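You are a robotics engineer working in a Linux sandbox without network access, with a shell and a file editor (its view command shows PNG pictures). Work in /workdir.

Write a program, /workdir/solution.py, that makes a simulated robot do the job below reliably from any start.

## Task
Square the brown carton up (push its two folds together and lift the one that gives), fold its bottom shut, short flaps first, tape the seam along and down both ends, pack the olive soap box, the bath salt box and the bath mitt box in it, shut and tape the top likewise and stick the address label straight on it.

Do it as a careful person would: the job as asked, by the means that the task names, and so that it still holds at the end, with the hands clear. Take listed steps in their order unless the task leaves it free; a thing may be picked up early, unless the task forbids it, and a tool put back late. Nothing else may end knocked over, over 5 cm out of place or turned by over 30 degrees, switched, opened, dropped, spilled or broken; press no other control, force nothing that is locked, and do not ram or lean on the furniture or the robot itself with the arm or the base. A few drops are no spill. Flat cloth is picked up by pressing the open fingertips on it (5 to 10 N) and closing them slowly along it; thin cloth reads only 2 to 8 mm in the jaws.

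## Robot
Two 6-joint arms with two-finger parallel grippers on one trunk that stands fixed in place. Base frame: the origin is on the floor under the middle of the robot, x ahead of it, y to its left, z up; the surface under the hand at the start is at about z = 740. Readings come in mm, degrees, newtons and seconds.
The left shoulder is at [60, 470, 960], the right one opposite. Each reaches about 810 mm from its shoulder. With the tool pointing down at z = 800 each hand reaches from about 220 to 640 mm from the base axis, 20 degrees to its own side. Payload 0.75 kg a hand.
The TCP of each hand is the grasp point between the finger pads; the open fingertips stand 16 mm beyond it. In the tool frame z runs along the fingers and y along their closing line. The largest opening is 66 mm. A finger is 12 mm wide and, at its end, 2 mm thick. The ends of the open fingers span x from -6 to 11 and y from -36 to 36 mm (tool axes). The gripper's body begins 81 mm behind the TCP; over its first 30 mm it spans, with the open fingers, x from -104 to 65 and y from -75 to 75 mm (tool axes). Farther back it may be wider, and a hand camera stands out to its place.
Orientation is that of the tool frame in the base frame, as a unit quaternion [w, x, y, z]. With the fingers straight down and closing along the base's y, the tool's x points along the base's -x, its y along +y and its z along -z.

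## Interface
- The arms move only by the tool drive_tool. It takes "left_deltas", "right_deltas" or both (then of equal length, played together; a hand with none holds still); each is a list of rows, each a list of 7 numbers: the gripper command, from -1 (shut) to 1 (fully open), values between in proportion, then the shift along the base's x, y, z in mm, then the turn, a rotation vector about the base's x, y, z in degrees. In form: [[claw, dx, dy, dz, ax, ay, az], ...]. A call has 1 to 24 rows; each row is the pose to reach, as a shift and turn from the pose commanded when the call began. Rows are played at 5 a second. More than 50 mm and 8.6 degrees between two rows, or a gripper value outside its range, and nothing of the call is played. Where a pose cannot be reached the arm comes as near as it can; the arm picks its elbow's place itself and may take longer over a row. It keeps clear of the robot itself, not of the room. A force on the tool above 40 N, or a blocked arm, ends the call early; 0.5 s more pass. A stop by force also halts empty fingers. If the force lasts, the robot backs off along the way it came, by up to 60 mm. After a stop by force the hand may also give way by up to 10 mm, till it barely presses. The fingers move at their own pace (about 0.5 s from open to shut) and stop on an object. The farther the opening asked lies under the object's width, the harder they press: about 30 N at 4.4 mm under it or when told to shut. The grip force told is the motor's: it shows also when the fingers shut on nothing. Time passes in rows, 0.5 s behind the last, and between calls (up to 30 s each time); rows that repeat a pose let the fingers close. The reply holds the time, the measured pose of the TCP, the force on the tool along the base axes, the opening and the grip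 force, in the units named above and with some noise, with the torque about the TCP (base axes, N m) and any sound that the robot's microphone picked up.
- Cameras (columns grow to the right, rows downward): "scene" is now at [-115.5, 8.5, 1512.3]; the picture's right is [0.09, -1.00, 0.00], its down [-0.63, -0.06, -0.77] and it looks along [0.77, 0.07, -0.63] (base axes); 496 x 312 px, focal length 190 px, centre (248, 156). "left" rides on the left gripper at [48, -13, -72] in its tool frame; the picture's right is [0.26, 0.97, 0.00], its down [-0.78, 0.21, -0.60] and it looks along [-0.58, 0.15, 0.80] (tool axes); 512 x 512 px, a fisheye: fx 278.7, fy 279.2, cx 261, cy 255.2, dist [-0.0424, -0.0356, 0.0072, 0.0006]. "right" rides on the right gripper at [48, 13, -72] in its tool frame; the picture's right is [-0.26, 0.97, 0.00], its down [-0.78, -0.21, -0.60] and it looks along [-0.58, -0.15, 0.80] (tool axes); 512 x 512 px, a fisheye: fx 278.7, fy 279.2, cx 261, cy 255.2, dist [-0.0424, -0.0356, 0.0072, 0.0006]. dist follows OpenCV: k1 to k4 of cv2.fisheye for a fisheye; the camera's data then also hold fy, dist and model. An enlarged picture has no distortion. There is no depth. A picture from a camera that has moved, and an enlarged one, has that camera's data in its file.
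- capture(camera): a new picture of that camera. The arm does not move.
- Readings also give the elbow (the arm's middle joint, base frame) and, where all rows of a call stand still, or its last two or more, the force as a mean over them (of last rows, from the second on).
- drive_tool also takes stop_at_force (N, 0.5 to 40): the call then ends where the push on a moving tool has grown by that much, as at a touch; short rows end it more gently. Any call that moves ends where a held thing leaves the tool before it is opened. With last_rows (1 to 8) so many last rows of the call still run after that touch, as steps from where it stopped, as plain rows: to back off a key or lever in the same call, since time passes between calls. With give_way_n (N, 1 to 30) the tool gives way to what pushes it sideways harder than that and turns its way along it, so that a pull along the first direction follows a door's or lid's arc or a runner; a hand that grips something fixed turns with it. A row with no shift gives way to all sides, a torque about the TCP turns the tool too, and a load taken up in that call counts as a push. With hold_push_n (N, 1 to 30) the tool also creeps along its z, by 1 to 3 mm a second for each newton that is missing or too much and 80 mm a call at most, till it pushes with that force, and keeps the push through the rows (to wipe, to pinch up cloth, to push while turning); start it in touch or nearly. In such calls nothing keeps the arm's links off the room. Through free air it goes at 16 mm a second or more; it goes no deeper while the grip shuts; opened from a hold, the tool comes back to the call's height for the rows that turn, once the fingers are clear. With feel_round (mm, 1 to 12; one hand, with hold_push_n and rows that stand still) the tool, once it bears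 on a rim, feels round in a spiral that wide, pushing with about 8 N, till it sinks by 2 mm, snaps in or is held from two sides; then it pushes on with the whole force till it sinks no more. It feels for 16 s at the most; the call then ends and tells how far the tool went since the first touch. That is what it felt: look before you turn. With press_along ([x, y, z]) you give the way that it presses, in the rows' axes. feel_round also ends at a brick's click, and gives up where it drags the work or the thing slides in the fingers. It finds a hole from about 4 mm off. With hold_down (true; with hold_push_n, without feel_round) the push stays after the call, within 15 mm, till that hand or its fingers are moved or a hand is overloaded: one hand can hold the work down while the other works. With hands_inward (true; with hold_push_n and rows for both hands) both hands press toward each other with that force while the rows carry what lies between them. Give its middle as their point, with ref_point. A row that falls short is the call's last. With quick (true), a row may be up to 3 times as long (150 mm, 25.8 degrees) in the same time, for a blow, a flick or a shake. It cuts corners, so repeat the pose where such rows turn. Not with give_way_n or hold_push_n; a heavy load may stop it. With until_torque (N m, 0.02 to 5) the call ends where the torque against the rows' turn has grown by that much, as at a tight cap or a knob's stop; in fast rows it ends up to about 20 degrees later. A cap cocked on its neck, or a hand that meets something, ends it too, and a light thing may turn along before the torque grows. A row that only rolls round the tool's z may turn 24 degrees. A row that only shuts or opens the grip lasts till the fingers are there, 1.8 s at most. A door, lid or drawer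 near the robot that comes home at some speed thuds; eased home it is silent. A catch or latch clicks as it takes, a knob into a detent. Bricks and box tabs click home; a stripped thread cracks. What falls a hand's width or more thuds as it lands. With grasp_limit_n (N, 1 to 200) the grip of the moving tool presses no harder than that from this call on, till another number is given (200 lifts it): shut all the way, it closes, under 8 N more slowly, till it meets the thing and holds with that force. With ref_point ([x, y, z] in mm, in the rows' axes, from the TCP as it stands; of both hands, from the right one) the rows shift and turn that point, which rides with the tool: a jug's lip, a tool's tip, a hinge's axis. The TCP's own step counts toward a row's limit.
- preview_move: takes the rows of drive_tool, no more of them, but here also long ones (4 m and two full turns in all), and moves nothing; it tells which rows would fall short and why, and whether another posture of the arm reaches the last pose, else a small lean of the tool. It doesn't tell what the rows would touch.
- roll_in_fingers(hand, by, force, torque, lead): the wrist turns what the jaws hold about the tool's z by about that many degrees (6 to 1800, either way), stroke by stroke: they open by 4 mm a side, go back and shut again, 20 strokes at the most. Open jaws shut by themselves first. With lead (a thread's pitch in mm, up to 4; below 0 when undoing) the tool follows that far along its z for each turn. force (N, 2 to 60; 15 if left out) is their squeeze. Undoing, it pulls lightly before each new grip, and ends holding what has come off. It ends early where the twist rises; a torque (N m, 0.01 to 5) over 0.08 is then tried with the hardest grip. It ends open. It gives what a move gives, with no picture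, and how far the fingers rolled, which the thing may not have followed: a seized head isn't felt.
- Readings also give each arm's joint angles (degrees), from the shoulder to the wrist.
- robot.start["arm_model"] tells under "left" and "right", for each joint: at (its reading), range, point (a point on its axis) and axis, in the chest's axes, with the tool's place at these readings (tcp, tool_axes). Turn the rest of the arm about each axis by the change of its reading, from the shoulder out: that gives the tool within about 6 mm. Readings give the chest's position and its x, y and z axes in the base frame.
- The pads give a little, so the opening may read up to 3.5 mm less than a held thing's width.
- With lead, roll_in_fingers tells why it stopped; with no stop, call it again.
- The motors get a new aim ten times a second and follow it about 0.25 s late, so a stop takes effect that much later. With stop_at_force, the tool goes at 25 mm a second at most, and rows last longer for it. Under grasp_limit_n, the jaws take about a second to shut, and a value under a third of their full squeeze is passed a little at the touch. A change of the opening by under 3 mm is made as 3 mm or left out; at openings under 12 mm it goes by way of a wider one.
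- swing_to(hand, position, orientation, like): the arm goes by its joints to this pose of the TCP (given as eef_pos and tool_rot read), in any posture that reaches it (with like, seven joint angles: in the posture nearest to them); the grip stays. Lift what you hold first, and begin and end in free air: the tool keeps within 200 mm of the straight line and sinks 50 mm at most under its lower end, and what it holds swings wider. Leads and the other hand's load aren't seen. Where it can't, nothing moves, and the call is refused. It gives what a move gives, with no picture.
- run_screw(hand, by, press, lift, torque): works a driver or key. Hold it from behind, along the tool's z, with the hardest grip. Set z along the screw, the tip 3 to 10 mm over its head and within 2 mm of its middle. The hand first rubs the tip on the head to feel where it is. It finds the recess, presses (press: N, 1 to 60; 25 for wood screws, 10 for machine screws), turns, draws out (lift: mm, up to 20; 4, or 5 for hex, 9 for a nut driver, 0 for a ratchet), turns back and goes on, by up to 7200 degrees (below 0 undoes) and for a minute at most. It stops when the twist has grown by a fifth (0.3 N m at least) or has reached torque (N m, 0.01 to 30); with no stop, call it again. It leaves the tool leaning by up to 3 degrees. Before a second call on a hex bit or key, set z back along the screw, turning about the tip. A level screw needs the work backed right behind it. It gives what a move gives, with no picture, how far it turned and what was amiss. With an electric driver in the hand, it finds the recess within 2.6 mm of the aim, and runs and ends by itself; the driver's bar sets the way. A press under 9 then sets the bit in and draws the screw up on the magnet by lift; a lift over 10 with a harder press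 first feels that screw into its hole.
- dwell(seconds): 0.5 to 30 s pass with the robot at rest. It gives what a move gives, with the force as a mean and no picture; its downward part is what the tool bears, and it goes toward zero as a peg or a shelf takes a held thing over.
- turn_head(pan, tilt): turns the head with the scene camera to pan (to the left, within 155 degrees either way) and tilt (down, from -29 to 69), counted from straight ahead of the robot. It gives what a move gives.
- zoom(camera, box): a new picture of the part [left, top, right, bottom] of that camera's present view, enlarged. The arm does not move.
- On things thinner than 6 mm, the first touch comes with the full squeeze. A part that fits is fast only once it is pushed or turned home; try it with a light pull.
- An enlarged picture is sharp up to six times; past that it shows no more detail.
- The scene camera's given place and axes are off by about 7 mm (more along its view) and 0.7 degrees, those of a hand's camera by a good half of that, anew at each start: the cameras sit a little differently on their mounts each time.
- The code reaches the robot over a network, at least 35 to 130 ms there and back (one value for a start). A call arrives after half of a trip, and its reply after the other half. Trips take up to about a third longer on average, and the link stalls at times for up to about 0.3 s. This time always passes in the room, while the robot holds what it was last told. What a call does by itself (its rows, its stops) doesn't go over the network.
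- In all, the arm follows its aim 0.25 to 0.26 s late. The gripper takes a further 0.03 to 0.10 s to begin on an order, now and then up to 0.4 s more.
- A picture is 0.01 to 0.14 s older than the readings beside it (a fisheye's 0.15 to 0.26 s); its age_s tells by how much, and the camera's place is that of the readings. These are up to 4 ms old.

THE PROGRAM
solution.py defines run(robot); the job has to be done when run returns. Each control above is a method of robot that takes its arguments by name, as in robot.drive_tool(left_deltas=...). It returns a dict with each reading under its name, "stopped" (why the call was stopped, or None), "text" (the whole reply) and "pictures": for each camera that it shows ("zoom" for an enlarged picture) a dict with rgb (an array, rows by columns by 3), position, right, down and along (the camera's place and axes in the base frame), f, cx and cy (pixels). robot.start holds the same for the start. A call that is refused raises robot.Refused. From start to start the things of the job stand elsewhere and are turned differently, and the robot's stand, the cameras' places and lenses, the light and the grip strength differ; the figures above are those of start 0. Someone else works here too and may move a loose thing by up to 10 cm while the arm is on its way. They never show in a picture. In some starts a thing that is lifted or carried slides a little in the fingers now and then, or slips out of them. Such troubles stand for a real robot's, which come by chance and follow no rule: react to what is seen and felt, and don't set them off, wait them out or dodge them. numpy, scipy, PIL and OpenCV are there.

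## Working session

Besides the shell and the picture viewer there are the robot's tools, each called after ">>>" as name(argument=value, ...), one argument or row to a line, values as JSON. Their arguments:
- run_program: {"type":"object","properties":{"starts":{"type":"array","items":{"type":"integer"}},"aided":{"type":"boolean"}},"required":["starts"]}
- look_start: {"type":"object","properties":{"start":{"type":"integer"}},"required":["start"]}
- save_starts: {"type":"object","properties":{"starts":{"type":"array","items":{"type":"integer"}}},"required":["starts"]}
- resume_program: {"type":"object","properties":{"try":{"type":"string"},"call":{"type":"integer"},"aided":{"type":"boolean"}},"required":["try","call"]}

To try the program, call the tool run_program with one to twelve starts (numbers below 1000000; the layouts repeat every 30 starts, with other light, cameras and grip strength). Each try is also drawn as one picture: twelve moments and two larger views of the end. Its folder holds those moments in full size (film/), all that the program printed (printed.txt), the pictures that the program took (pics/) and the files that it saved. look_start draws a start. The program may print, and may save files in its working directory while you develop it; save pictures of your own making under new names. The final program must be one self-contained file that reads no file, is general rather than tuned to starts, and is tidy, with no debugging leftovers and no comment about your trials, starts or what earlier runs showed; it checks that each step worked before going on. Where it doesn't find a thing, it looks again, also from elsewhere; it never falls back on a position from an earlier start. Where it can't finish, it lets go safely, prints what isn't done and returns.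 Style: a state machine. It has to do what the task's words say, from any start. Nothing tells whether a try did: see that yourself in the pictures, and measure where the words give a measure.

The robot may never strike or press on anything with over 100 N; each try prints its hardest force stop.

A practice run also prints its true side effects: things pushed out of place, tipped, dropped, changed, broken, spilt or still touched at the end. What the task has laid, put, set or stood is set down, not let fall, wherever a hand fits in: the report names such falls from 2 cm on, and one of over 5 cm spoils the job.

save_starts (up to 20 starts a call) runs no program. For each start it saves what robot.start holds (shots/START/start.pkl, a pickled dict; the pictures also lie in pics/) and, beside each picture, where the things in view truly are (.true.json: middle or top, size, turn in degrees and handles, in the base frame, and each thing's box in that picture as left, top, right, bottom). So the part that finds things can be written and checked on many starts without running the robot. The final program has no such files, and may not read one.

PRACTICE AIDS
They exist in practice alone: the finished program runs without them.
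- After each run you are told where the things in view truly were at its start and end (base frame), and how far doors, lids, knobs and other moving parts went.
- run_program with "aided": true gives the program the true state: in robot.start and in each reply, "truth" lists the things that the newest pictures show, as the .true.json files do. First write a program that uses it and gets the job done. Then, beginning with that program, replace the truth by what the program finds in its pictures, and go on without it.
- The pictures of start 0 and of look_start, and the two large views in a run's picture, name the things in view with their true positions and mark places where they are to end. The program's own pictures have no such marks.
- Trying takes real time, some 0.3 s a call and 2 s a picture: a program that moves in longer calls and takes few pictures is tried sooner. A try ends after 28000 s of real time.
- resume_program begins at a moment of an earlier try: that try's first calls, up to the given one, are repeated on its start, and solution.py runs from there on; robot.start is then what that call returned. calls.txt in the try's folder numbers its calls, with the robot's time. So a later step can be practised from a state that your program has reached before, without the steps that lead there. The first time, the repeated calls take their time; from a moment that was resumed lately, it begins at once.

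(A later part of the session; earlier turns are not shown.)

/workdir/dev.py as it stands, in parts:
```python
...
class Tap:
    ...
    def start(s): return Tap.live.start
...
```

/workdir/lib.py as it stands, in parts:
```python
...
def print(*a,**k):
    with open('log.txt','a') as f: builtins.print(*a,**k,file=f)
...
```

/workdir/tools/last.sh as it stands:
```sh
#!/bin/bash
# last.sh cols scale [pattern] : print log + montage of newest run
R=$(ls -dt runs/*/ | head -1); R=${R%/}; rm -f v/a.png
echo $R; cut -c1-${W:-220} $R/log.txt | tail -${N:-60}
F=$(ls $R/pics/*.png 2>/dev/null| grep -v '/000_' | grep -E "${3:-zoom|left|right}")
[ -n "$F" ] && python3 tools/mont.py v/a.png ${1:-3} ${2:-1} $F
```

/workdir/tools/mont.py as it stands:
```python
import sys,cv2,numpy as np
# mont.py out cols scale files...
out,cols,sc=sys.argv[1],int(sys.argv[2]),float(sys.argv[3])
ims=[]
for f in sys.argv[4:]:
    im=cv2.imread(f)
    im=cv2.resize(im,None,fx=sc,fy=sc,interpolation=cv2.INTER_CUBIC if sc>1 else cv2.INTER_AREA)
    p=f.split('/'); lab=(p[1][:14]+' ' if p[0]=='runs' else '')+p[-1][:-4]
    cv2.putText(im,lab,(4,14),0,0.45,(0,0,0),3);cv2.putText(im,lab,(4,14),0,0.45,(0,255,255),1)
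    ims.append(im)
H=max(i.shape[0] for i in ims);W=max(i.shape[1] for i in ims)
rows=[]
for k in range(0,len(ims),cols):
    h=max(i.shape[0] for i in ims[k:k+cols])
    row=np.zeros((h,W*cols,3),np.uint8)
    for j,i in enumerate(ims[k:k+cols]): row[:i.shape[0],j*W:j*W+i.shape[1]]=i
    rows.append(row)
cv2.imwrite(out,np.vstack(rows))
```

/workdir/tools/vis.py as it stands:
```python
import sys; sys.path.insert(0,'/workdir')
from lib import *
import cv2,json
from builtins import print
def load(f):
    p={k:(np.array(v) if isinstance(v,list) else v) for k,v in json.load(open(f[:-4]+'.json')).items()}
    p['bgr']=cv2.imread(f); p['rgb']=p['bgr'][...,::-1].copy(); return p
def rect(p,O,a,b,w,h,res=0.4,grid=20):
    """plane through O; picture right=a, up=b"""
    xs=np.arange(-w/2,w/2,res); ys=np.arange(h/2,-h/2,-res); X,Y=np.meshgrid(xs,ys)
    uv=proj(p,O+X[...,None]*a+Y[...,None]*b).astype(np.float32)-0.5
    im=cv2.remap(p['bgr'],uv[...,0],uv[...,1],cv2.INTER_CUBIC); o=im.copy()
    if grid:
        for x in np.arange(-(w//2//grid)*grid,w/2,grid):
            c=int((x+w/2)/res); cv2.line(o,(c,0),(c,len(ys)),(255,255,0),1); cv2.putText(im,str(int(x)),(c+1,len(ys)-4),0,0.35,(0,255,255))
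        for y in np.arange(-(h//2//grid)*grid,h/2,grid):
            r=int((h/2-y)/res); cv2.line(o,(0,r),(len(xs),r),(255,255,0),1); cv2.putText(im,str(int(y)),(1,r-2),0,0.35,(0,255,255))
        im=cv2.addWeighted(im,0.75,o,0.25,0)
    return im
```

>>> resume_program(
  try="052_start3",
  call=152,
  aided=true,
)

```text
start 3: the program ran to its end; ended at 410 s after 69 calls; force stops 0; side effects: none; picture: runs/066_start3/film.png
truly, at the start (base frame, mm): olive soap box middle [395.0, 375.0, 776.0], turned -132.0 degrees; brown carton inside top [439.0, 23.0, 813.0], turned -89.0 degrees; bath salt box middle [426.0, 293.0, 781.0], turned -132.0 degrees; bath mitt box middle [507.0, 267.0, 779.0], turned -132.0 degrees; address label middle [475.0, -552.0, 815.0], turned -69.0 degrees; brown carton back bottom flap middle [400.0, -118.0, 751.0], turned to 0.0 degrees (shut 90.0, open 0.0); brown carton back wall middle [484.0, -116.0, 751.0], turned to 178.0 degrees (shut 90.0, open 0.0); brown carton front bottom flap middle [397.0, 22.0, 742.0], turned to 0.0 degrees (shut 90.0, open 0.0); brown carton left bottom flap middle [400.0, 52.0, 748.0], turned to 0.0 degrees (shut 90.0, open 0.0); brown carton left wall middle [480.0, 54.0, 748.0], turned to 2.0 degrees (shut 90.0, open 0.0); brown carton back top flap middle [568.0, -114.0, 751.0], turned to 0.0 degrees (shut 90.0, open 0.0); red tape gun middle [432.0, -338.0, 769.0], turned -8.0 degrees; gift board middle [439.0, 308.0, 744.0], turned -132.0 degrees; brown carton front top flap middle [565.0, 26.0, 742.0], turned to 0.0 degrees (shut 90.0, open 0.0); brown carton left top flap middle [560.0, 56.0, 748.0], turned to 0.0 degrees (shut 90.0, open 0.0)
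truly, at the end (base frame, mm): brown carton middle [382.0, -86.0, 790.0], turned 167.0 degrees; olive soap box middle [395.0, 375.0, 776.0], turned -132.0 degrees; brown carton inside top [398.0, -16.0, 748.0], turned 167.0 degrees; bath salt box middle [426.0, 293.0, 781.0], turned -132.0 degrees; bath mitt box middle [507.0, 267.0, 779.0], turned -132.0 degrees; address label middle [475.0, -552.0, 815.0], turned -69.0 degrees; label feeder middle [511.0, -538.0, 777.0], turned -69.0 degrees
truly, parts that move: brown carton back bottom flap turns from 90 (shut) to 0 (open) degrees: 0 at the start, 0 to 90.3 on the way, 90.3 at the end; brown carton back wall turns from 90 (shut) to 0 (open) degrees: 178 at the start, 92.3 to 178 on the way, 92.5 at the end; brown carton front bottom flap turns from 90 (shut) to 0 (open) degrees: 0 at the start, 0 to 90.3 on the way, 90.2 at the end; brown carton left bottom flap turns from 90 (shut) to 0 (open) degrees: 0 at the start, 0 to 90 on the way, 89.9 at the end; brown carton left wall turns from 90 (shut) to 0 (open) degrees: 2 at the start, 2 to 87.6 on the way, 87.5 at the end; brown carton back top flap turns from 90 (shut) to 0 (open) degrees: 0 at the start, 0 to 0.9 on the way, 0.7 at the end; brown carton front top flap turns from 90 (shut) to 0 (open) degrees: 0 at the start, 0 to 2 on the way, 1.1 at the end; brown carton left top flap turns from 90 (shut) to 0 (open) degrees: 0 at the start, 0 to 0 on the way, 0 at the end
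```

```bash
cd /workdir && W=150 N=50 tools/last.sh 4 0.8
```

```text
runs/066_start3
== hold_flaps @152
  look[157] mid(376,-31,858) u-28 uz=-0 vz=-90 th=88 B(88,90,90,90) T(2,0,1,0) err 1 n10
== tape_first_end @157
[158] drive R p(530,-106,1055) e[-0.2  0.8  0.6] F(12,8,-4) w21.7 
[159] drive R p(493,-78,1053) e[-10.1  14.2  -0.8] F(14,3,-3) w23.8 
[160] drive R p(493,-78,1063) e[-10.8  13.8  -0.9] F(6,0,-11) w23.9 heard: rip
[161] drive R p(492,-78,1074) e[-11.5  13.7   0. ] F(6,1,-9) w24.1 heard: rip
[162] drive R p(492,-77,1084) e[-12.   15.    0.1] F(7,-1,-11) w24.2 
[163] drive R p(491,-77,1094) e[-12.5  14.9  -0.4] F(7,-1,-10) w24.2 heard: rip
[164] drive R p(492,-78,1106) e[-11.7  14.7   1.6] F(6,0,-10) w24.4 
[165] drive R p(469,-73,1102) e[-2.1  1.7 -2. ] F(11,6,1) w21.7 heard: rip, rip
  roller u,w,z (87,-2,10) lean -15  gun[166] true-believed in gun axes(-3,2,-1) yaw 152.0 tilt 90 w21.7 q(34,12,85,52,41,-48) []
== tape_seam @166
[172] drive R p(385,-28,1108) e[ 29.6 -15.3  -2.8] F(8,8,2) w21.7 heard: rip, rip, rip
[173] drive R p(347,-8,1106) e[-8.3  3.9 -4.6] F(4,6,-1) w21.7 heard: rip
  roller u,w,z (210,-4,8) lean -10  gun[174] true-believed in gun axes(-1,4,1) yaw 157.0 tilt 89 w21.7 q(54,4,96,30,25,-24) []
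== tape_last_end @174
[175] drive R p(169,89,1083) e[ 63.2 -33.4  91.5] F(0,-10,-5) w21.7 
[176] drive R p(104,125,1000) e[-2.3  2.7  8.5] F(-1,0,-1) w21.7 
[177] drive R p(144,111,995) e[20.6 -1.4  3.7] F(-5,11,-5) w25.3 heard: rip
[178] drive R p(144,112,992) e[20.3 -1.1 10. ] F(-3,3,-1) w25.3 
[179] drive R p(144,111,981) e[20.6 -1.2  9.3] F(-5,3,0) w25.3 
[180] drive R p(144,112,970) e[20.7 -0.8  8.4] F(-5,3,-1) w25.3 
[181] drive R p(144,112,960) e[20.7 -1.1  8.6] F(-4,0,0) w25.5 
  roller u,w,z (202,6,-51) lean 70  gun[182] true-believed in gun axes(8,-8,10) yaw -40.0 tilt 93 w25.5 q(100,39,85,-94,67,50) []
== cut_tape @182
[184] drive R p(265,37,1167) e[ 0.7 -0.  -0.5] F(2,3,-8) w21.8 heard: snap
== return_gun @185
  look[200] mid(376,-32,859) u-28 uz=-0 vz=-90 th=88 B(90,90,90,90) T(2,0,1,0) err 0 n1
== turn_over @200
  lifted[208] mid(373,-34,938) u-28 uz=-0 vz=-87 th=88 B(90,90,90,90) T(1,0,1,0) err 1 n11
  half[210] mid(357,-16,909) u-61 uz=82 vz=-6 th=88 B(90,90,90,90) T(1,0,1,0) err 2 n11
  over[213] mid(386,-13,812) u12 uz=-1 vz=-88 th=88 B(90,90,90,90) T(1,0,1,0) err 208 n11
  look[221] mid(401,-17,790) u163 uz=-0 vz=90 th=88 B(90,90,90,90) T(2,0,1,0) err 0 n1
== pack @221
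```

View /workdir/v/a.png

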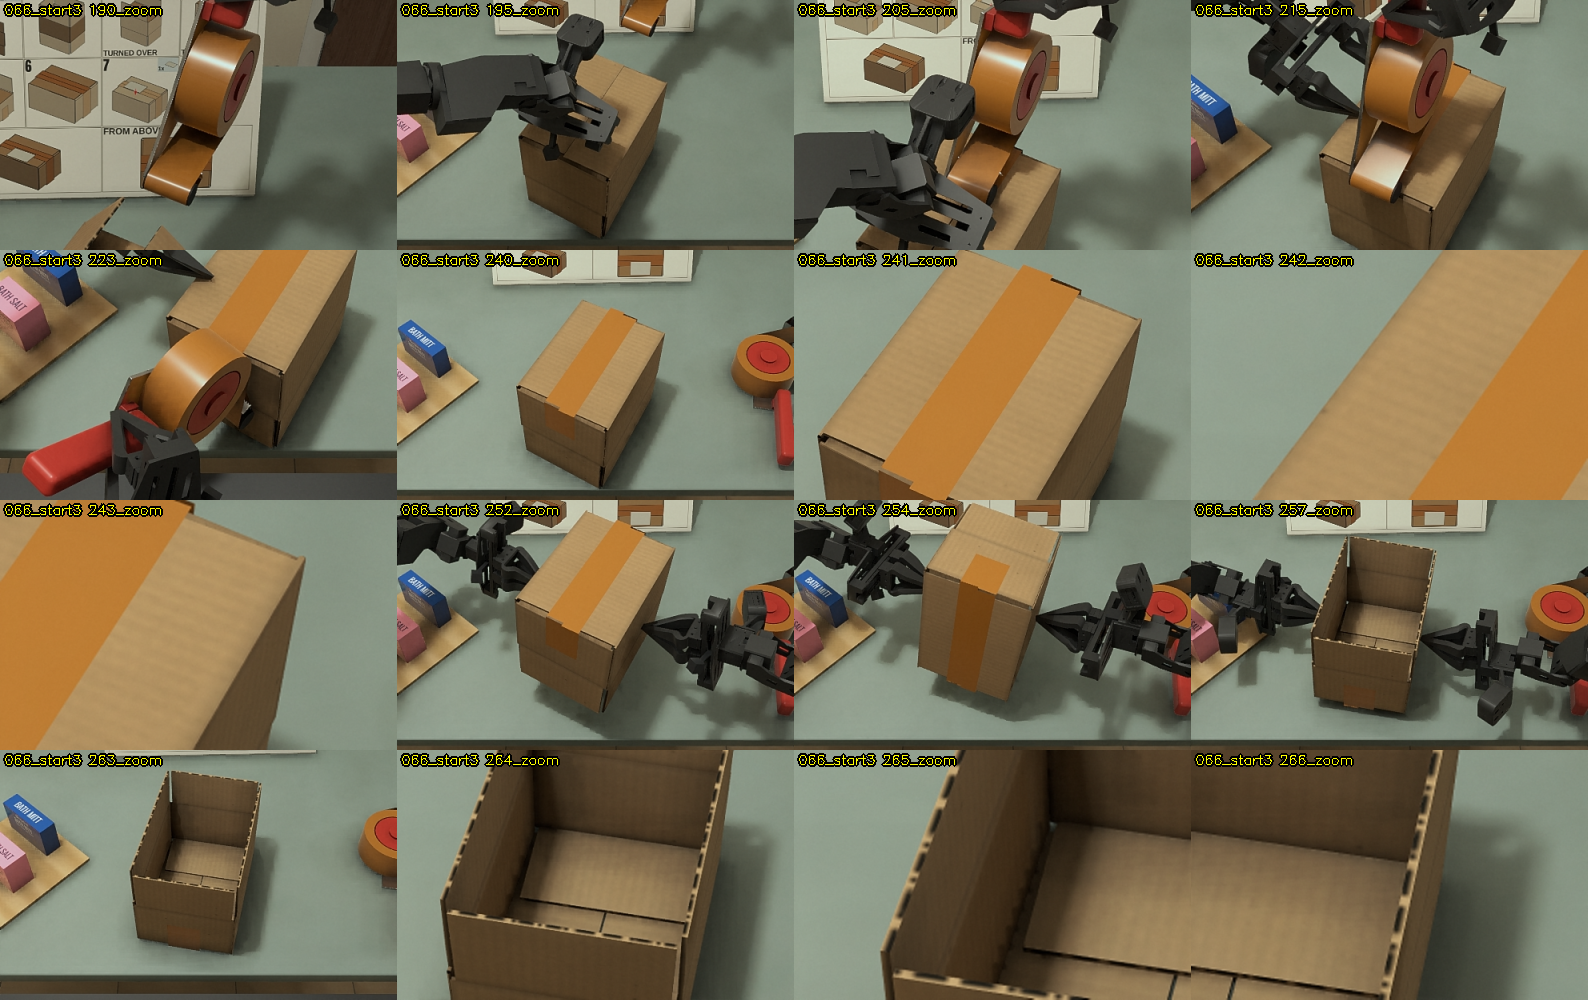

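```bash
cd /workdir; ls tools; cat tools/maps.py; python3 - <<'EOF'
import pickle,cv2,numpy as np,json
out=[]
for n in range(30):
    p=pickle.load(open(f'/workdir/shots/{n}/start.pkl','rb'))['pictures']['scene']
    xs=np.arange(170,420,2.); ys=np.arange(-700,800,4.)
    X=np.stack([*np.meshgrid(xs,ys,indexing='ij'),np.full((len(xs),len(ys)),740.)],-1)-np.array(p['position'])
    z=X@np.array(p['along']); m=cv2.remap(p['rgb'],(p['cx']+p['f']*(X@np.array(p['right']))/z).astype('f4'),(p['cy']+p['f']*(X@np.array(p['down']))/z).astype('f4'),1).astype(float)
    g=(m[...,1]-m[...,0]>2)&(m[...,1]>100)
    s=g[:,(ys>-300)&(ys<400)].mean(1); e=xs[np.argmax(s>0.35)]
    r=g[(xs>e+10)&(xs<e+50)].mean(0)>0.5
    out.append(f'{n}:{e:.0f}[{ys[r].min():.0f},{ys[r].max():.0f}]' if r.any() else f'{n}:?')
print(*out)
EOF
```

```text
dry.py
dry2.py
dryres.py
drysol.py
fitj.py
fitj2.py
fitk.py
lanes.py
last.sh
maps.py
mont.py
plan.py
sag.py
summ.py
vis.py
import sys; sys.path.insert(0,'/workdir'); sys.path.insert(0,'/workdir/tools')
from vis import *
import json,glob,cv2,numpy as np
from builtins import print
out=[]
for s in map(int,sys.argv[1:]):
    f=sorted(glob.glob(f'/workdir/shots/{s}/pics/*scene.png'))[0]; p=load(f)
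    d=json.load(open(f.replace('.png','.true.json'))); d=d if isinstance(d,list) else d['things']
    X,Y=np.meshgrid(np.arange(950,100,-3.),np.arange(800,-800,-3.),indexing='ij')
    uv=proj(p,np.stack([X,Y,X*0+740],-1)).astype(np.float32)
    im=cv2.remap(p['rgb'],uv[...,0],uv[...,1],cv2.INTER_CUBIC)[...,::-1].copy()
    px=lambda q:(int((800-q[1])/3),int((950-q[0])/3))
    for x in (200,400,600): cv2.line(im,px((x,800)),px((x,760)),(0,255,255),1)
    for t in d:
        if 'size' in t and 'centre' in t:
            a=hd(t['yaw']); b=hd(t['yaw']+90); c=V(*t['centre']); L,W=t['size'][:2]
            if t['name']=='brown carton': c=c+70*a; L,W=340,236
            cv2.polylines(im,[np.array([px(c+i*a*L/2+j*b*W/2) for i,j in((1,1),(1,-1),(-1,-1),(-1,1))])],True,(0,255,0),1)
    for y in (470,-470): cv2.circle(im,px((60,y)),200,(255,128,0),1)
    cv2.putText(im,str(s),(5,20),0,0.7,(0,255,255),2); out.append(im)
while len(out)%3: out.append(out[0]*0)
cv2.imwrite('/workdir/v/a.png',np.vstack([np.hstack(out[i:i+3]) for i in range(0,len(out),3)]))
0:242[-476,684] 1:320[-588,596] 2:262[-588,592] 3:248[-672,492] 4:244[-556,640] 5:220[-588,588] 6:230[-636,556] 7:250[-548,620] 8:320[-672,496] 9:236[-684,500] 10:256[-484,704] 11:238[-640,528] 12:228[-632,544] 13:250[-584,596] 14:210[-576,596] 15:220[-632,548] 16:250[-688,500] 17:294[-592,580] 18:252[-564,616] 19:? 20:264[-656,548] 21:240[-488,696] 22:220[88,640] 23:254[-580,628] 24:292[-496,664] 25:302[-700,504] 26:308[-584,624] 27:294[-480,692] 28:246[-584,608] 29:224[-540,644]
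```

```bash
cd /workdir && wc -l src/*.py dev.py && cat src/a_base.py
```

```text
  402 src/a_base.py
   75 src/b_model.py
  507 src/c_job.py
  136 dev.py
 1120 total
"""Squares a flat carton, tapes its bottom, packs three boxes, tapes its top and labels it.

Millimetres, degrees and newtons throughout, in the robot's base frame.
"""
import math
import re
from dataclasses import dataclass, field, replace

import cv2
import numpy as np
from scipy.optimize import least_squares
from scipy.spatial.transform import Rotation

# ---------------------------------------------------------------- geometry

EX, EY, EZ = np.eye(3)
LEFT, RIGHT = "left", "right"


class Trouble(Exception):
    """A step cannot be done as things stand."""


def vec(*values):
    return np.array(values, float)


def norm(v):
    return float(np.linalg.norm(v))


def unit(v):
    return np.asarray(v, float) / norm(v)


def sin(angle):
    return math.sin(math.radians(angle))


def cos(angle):
    return math.cos(math.radians(angle))


def heading(angle):
    return vec(cos(angle), sin(angle), 0)


def bearing(v):
    return math.degrees(math.atan2(v[1], v[0]))


def wrap(angle, period=360.0):
    return (angle + period / 2) % period - period / 2


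def turn_by(rotvec):
    return Rotation.from_rotvec(rotvec, degrees=True).as_matrix()


def turn(axis, angle):
    return turn_by(unit(axis) * angle)


def turn_between(start, end):
    return Rotation.from_matrix(end @ start.T).as_rotvec(degrees=True)


def tool(azimuth, tilt, roll=0.0):
    """Fingers down, their tips swung out by tilt toward azimuth, rolled about themselves."""
    return turn(EZ, azimuth) @ turn(EY, 180 - tilt) @ turn(EZ, roll)


def tool_along(fingers, closing):
    z = unit(fingers)
    y = unit(closing - z * (z @ closing))
    return np.column_stack([np.cross(y, z), y, z])


def tool_leaning(direction, lean, sideways=0.0, closing=None):
    """Fingers down, their tips swung by lean along direction and by sideways to the left of it."""
    left = np.cross(EZ, direction)
    fingers = (sin(lean) * direction - cos(lean) * EZ) * cos(sideways) + sin(sideways) * left
    return tool_along(fingers, direction * cos(lean) + EZ * sin(lean) if closing is None else closing)


def rolled(rot, angle):
    return rot @ turn(EZ, angle)


def wrench(force, lever=(0, 0, 0)):
    return np.concatenate([force, np.cross(lever, force)])


# ---------------------------------------------------------------- arms

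TABLE = 740.0
TIP = 16.0
OPENING = 66.0
SHUT, OPEN = -1.0, 1.0
UPPER_ARM, FOREARM, HAND, ELBOW_OFFSET = 305.9, 300.0, 199.7, 11.31
JOINT_LOW, JOINT_HIGH = vec(-175, -102, 14, -172, -103, -172), vec(175, 69, 176, 172, 124, 172)
JOINT_STIFFNESS = vec(55, 265, 227, 25, 110, 10) * math.radians(1) * 1000
JOINT_STEP = vec(7, 7, 10, 14, 10, 16)
MAX_ROWS = 24
NO_LOAD = np.zeros(6)
TRUNK_EDGE_X, TRUNK_EDGE_Z = 167.0, 825.0
HAND_BALLS = np.array([(0, 40, -72, 55), (0, -40, -72, 55), (-91, 0, -108, 39), (0, 0, -152, 58), (0, 0, -195, 44)])


def hand_balls(aim):
    return aim.pos + HAND_BALLS[:, :3] @ aim.rot.T


def trunk_gap(aim):
    beyond = np.maximum(hand_balls(aim)[:, [0, 2]] - (TRUNK_EDGE_X, TRUNK_EDGE_Z), 0)
    return np.min(np.hypot(*beyond.T) - HAND_BALLS[:, 3])


def hand_gap(one, other):
    distances = np.linalg.norm(hand_balls(one)[:, None] - hand_balls(other), axis=2)
    return np.min(distances - HAND_BALLS[:, 3:] - HAND_BALLS[:, 3])


def jaws(width):
    return float(np.clip(2 * width / OPENING - 1, SHUT, OPEN))


@dataclass
class Aim:
    """A waypoint: TCP pose, grip and the wrench that the hand exerts. None keeps the last value."""
    pos: np.ndarray = None
    rot: np.ndarray = None
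    grip: float = None
    load: np.ndarray = None

    def after(self, last):
        pairs = zip(vars(self).values(), vars(last).values())
        return Aim(*(old if new is None else new for new, old in pairs))

    def toward(self, other, share):
        return Aim(self.pos + share * (other.pos - self.pos),
                   turn_by(share * turn_between(self.rot, other.rot)) @ self.rot,
                   other.grip, self.load + share * (other.load - self.load))


def tip_at(point, rot, force=(0, 0, 0), grip=None):
    """Aim that puts the fingertips at point, where they exert force."""
    lever = TIP * rot[:, 2]
    return Aim(point - lever, rot, grip, wrench(np.asarray(force, float), lever))


class Arm:
    """Kinematics of one arm, and the commands that make up for its sag, friction and softness."""

    def __init__(self, side):
        self.side = side
        self.sign = 1 if side == RIGHT else -1
        self.shoulder = vec(60, -470 * self.sign, 960)
        self.pos = self.rot = self.joints = self.width = None
        self.aim = self.planned = self.commanded = self.sent = None
        self.drag, self.trim = np.zeros(6), np.zeros(6)

    def read(self, reply):
        w, x, y, z = reply[self.side + "_tool_rot"]
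        self.pos = np.array(reply[self.side + "_eef_pos"], float)
        self.rot = Rotation.from_quat([x, y, z, w]).as_matrix()
        self.joints = np.delete(np.array(reply[self.side + "_joint angles"], float), 2)
        self.width = reply[self.side + "_width"]

    def adopt_reading(self, grip):
        self.aim = Aim(self.pos, self.rot, grip, NO_LOAD)
        self.planned = self.commanded = self.joints
        self.sent = (self.pos, self.rot)

    @property
    def tip(self):
        return self.pos + TIP * self.rot[:, 2]

    @property
    def lag(self):
        return self.aim.pos - self.pos

    def chain(self, q):
        """TCP position and rotation, and each joint's axis and a point on it."""
        base = turn(EZ, self.sign * q[0])
        out, across = base[:, 0], base[:, 1]
        rise, pitch = 90 - ELBOW_OFFSET - q[1], 90 - q[1] - q[2]
        elbow = self.shoulder + UPPER_ARM * (out * cos(rise) + EZ * sin(rise))
        forearm = base @ turn(EY, -pitch) @ turn(EX, self.sign * q[3])
        wrist = elbow + FOREARM * forearm[:, 0]
        rot = forearm @ turn(EY, q[4] + 90) @ turn(EZ, self.sign * q[5])
        axes = np.array([self.sign * EZ, across, across, self.sign * forearm[:, 0], forearm[:, 1],
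                         self.sign * rot[:, 2]])
        points = np.array([self.shoulder, self.shoulder, elbow, wrist, wrist, wrist])
        return wrist + HAND * rot[:, 2], rot, axes, points

    def solve(self, pos, rot, near=None, flex_sign=1):
        """Joint angles for a pose, or None; the wrist is bent as it is in near, or else by flex_sign."""
        reach = pos - HAND * rot[:, 2] - self.shoulder
        span = norm(reach)
        if not 60 < span < UPPER_ARM + FOREARM - 1:
            return None
        lift = math.acos((UPPER_ARM ** 2 + span ** 2 - FOREARM ** 2) / (2 * UPPER_ARM * span))
        bend = math.acos((UPPER_ARM ** 2 + FOREARM ** 2 - span ** 2) / (2 * UPPER_ARM * FOREARM))
        rise = math.degrees(math.asin(reach[2] / span) + lift)
        pitch = rise - 180 + math.degrees(bend)
        local = (turn(EZ, bearing(reach)) @ turn(EY, -pitch)).T @ rot
        options = []
        for side in (flex_sign, -flex_sign):
            flex = side * math.degrees(math.acos(np.clip(local[0, 2], -1, 1)))
            twist = math.degrees(math.atan2(side * local[1, 2], -side * local[2, 2]))
            roll = bearing(((turn(EX, twist) @ turn(EY, flex + 90)).T @ local)[:, 0])
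            options.append(vec(self.sign * bearing(reach), 90 - ELBOW_OFFSET - rise,
                               rise + ELBOW_OFFSET - pitch, self.sign * twist, flex, self.sign * roll))
        q = options[0] if near is None else min(options, key=lambda o: abs(wrap(o[3] - near[3])))
        return q if np.all((JOINT_LOW < q) & (q < JOINT_HIGH)) else None

    def reaches(self, aims, near=None, flex_sign=1):
        last = self.aim
        for aim in aims:
            last = aim.after(last)
            q = self.solve(last.pos, last.rot, near, flex_sign)
            if q is None or q[2] < 34 or abs(q[4]) < 8 or trunk_gap(last) < 8:
                return False
            if near is not None and np.abs(q - near).max() > 120:
                return False
            near = q
        return True

    def yielding(self, q, load):
        """How far the joints give under a load."""
        pos, _, axes, points = self.chain(q)
        return (np.cross(axes, pos - points) @ load[:3] + axes @ load[3:]) / JOINT_STIFFNESS

    def sag_and_friction(self, q):
        _, rot, axes, _ = self.chain(q)
        z, x = axes @ np.cross(EZ, rot[:, 2]), axes @ np.cross(EZ, rot[:, 0])
        upper, fore = sin(q[1] + ELBOW_OFFSET), sin(q[1] + q[2])
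        sag = vec(0, 0.948 * upper + 0.78 * fore + 0.132 * z[2] - 0.168, 0.228 * fore + 0.138 * z[2] + 0.168,
                  0.468 * z[3] - 0.048 * x[3] - 0.03, 0.14 * z[4] - 0.077 * x[4] - 0.017, -0.17 * x[5] - 0.02)
        friction = vec(0.13, 0.216 + 0.519 * abs(sag[1]), 0.42, 0.15 + 0.19 * abs(sag[3]), 0.23, 0.14)
        return sag, 0.9 * friction

    def advance(self, aim, q=None):
        """Take aim as the next one, and return the joint angles to command for it."""
        q = self.solve(aim.pos, aim.rot, self.planned) if q is None else q
        if q is None:
            raise Trouble(f"the {self.side} arm cannot reach {np.round(aim.pos)}")
        loaded = q + self.yielding(q, aim.load)
        travel = loaded - self.planned - self.yielding(self.planned, self.aim.load)
        self.drag = np.clip(self.drag + travel / 0.08, -1, 1)
        self.aim, self.planned = aim, q
        sag, friction = self.sag_and_friction(q)
        return loaded - sag + friction * self.drag + self.trim

    def deltas(self, rows):
        """Rows of joint angles and grip, in the form that drive_tool takes."""
        (pos, rot), poses = self.sent, [self.chain(row[:6])[:2] for row in rows]
        self.commanded, self.sent = rows[-1][:6], poses[-1]
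        return [[float(row[6]), *(p - pos).tolist(), *turn_between(rot, r).tolist()] for row, (p, r) in zip(rows, poses)]

    def correct(self):
        """Learn from where the joints have come to rest."""
        q = self.solve(self.pos, self.rot, self.planned)
        error = self.planned - (self.joints if q is None else q)
        for j in np.flatnonzero(np.abs(error) > 0.05):
            if error[j] * self.drag[j] > 0 and abs(self.drag[j]) > 0.5:
                self.trim[j] += np.clip(error[j], -1.5, 1.5)
            else:
                self.drag[j] = 0.8 * np.sign(error[j])


def sample(track, time):
    index = min(max(math.ceil(time - 1e-9), 1), len(track) - 1)
    share = np.clip(index - time, 0, 1)
    return np.append(track[index, :6] + share * (track[index - 1, :6] - track[index, :6]), track[index, 6])


def eased(tracks, start, end, care):
    """Times along the tracks for one call. A straight elbow that starts abruptly reads as a blow."""
    times = [start, start]
    while times[-1] < end and len(times) < MAX_ROWS + 2:
        rate = 1 / care
        for track in tracks:
            before, here, ahead = (sample(track, t)[:6] for t in (times[-2], times[-1], times[-1] + 1))
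            step = np.abs(ahead - here) + 1e-9
            speed = max((here[2] - before[2]) * np.sign(ahead[2] - here[2]), 0)
            top_speed = np.interp(here[2], (45, 60, 75, 100), (1.2, 2.4, 4.5, 10)) / care
            rate = min(rate, min(speed + top_speed / 2, top_speed) / step[2], np.min(JOINT_STEP / step))
        times.append(min(times[-1] + rate, end))
    return times[2:]


class Rig:
    """Both arms of the robot."""

    def __init__(self, robot):
        self.robot = robot
        self.left, self.right = Arm(LEFT), Arm(RIGHT)
        self.rips = 0
        self.read(robot.start)
        for arm in self.arms:
            arm.adopt_reading(jaws(arm.width))

    @property
    def arms(self):
        return self.left, self.right

    def read(self, reply):
        for arm in self.arms:
            arm.read(reply)
        self.rips += len(re.findall(r"\brip\b", reply["text"]))
        return reply

    def wait(self, seconds):
        parts = math.ceil(seconds / 30)
        for _ in range(parts):
            self.read(self.robot.dwell(seconds=seconds / parts))

    def swing(self, arm, aim, flex_sign=1):
        """Through free air, by the joints."""
        aim = replace(aim.after(arm.aim), grip=arm.aim.grip)
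        q = arm.solve(aim.pos, aim.rot, flex_sign=flex_sign)
        if q is None:
            raise Trouble(f"the {arm.side} arm cannot reach {np.round(aim.pos)}")
        arm.trim = np.zeros(6)
        arm.commanded = arm.advance(aim, q)
        arm.sent = pos, rot = arm.chain(arm.commanded)[:2]
        x, y, z, w = Rotation.from_matrix(rot).as_quat().tolist()
        reply = self.read(self.robot.swing_to(hand=arm.side, position=pos.tolist(), orientation=[w, x, y, z],
                                              like=np.insert(q, 2, 0).tolist()))
        if reply["stopped"]:
            self.give_up(reply["stopped"])

    def move(self, routes, step=28.0, swivel=6.0, pause=0, **options):
        """Drive the arms along their waypoints together, in rows of at most step and swivel."""
        routes = {arm: route if isinstance(route, list) else [route] for arm, route in routes.items()}
        rows = {arm: [] for arm in routes}
        for i in range(max(map(len, routes.values()))):
            legs = {arm: (arm.aim, route[min(i, len(route) - 1)].after(arm.aim)) for arm, route in routes.items()}
            count = max(max(norm(b.pos - a.pos) / step, norm(turn_between(a.rot, b.rot)) / swivel,
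                            norm(b.load[:3] - a.load[:3]) / 4, 1) for a, b in legs.values())
            count = math.ceil(count - 1e-6)
            for arm, (a, b) in legs.items():
                for j in range(count):
                    rows[arm].append(np.append(arm.advance(a.toward(b, (j + 1) / count)), b.grip))
        self.play({arm: poses + poses[-1:] * pause for arm, poses in rows.items()}, options)

    def play(self, rows, options, care=1):
        """Send rows of joint angles and grip. After a stop by force, go on more gently, twice at most."""
        tracks = {arm: np.array([np.append(arm.commanded, track[0][6]), *track]) for arm, track in rows.items()}
        end, now = len(next(iter(rows.values()))), 0.0
        while now < end:
            times = eased(tracks.values(), now, end, care)
            deltas = {arm.side + "_deltas": arm.deltas([sample(track, t) for t in times]) for arm, track in tracks.items()}
            reply = self.read(self.robot.drive_tool(**deltas, **options))
            forced = re.search(r"row (\d+).*the force on the tool passed", reply["stopped"] or "")
            if forced and care < 4:
                return self.play(self.remainder(tracks, max(int(times[int(forced[1]) - 1]) - 2, 0)), options, 2 * care)
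            if reply["stopped"] or "out of reach" in reply["text"]:
                self.give_up(reply["stopped"] or "out of reach")
            now = times[-1]

    def remainder(self, tracks, first):
        """Rows that lead both arms from where they were stopped back onto their tracks."""
        count, rows = len(next(iter(tracks.values()))) - first, {}
        for arm in self.arms:
            rest = tracks[arm][first:] if arm in tracks else np.tile(np.append(arm.commanded, arm.aim.grip), (count, 1))
            rows[arm] = [*np.linspace(np.append(arm.joints, rest[0, 6]), rest[0], 4)[1:-1], *rest]
            arm.commanded, arm.sent = arm.joints, (arm.pos, arm.rot)
        return rows

    def give_up(self, reason):
        for arm in self.arms:
            arm.adopt_reading(arm.aim.grip)
        raise Trouble(f"a move was stopped ({reason})")

    def go(self, arm, *route, **options):
        self.move({arm: list(route)}, **options)

    def shift(self, arm, offset, **options):
        self.go(arm, Aim(arm.aim.pos + offset), **options)

    def grip(self, arm, grip, **options):
        self.go(arm, Aim(grip=grip), pause=4, **options)

    def settle(self, *arms, tolerance=1.0):
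        for _ in range(4):
            astray = [arm for arm in arms if norm(arm.lag) > tolerance]
            if not astray:
                return
            for arm in astray:
                arm.correct()
            self.move({arm: Aim() for arm in astray})

    def press(self, arm, force):
        """Push with the fingertips from where they are."""
        self.go(arm, tip_at(arm.pos + TIP * arm.aim.rot[:, 2], arm.aim.rot, force))

    def relax(self, *arms):
        self.move({arm: Aim(load=NO_LOAD) for arm in arms})
```

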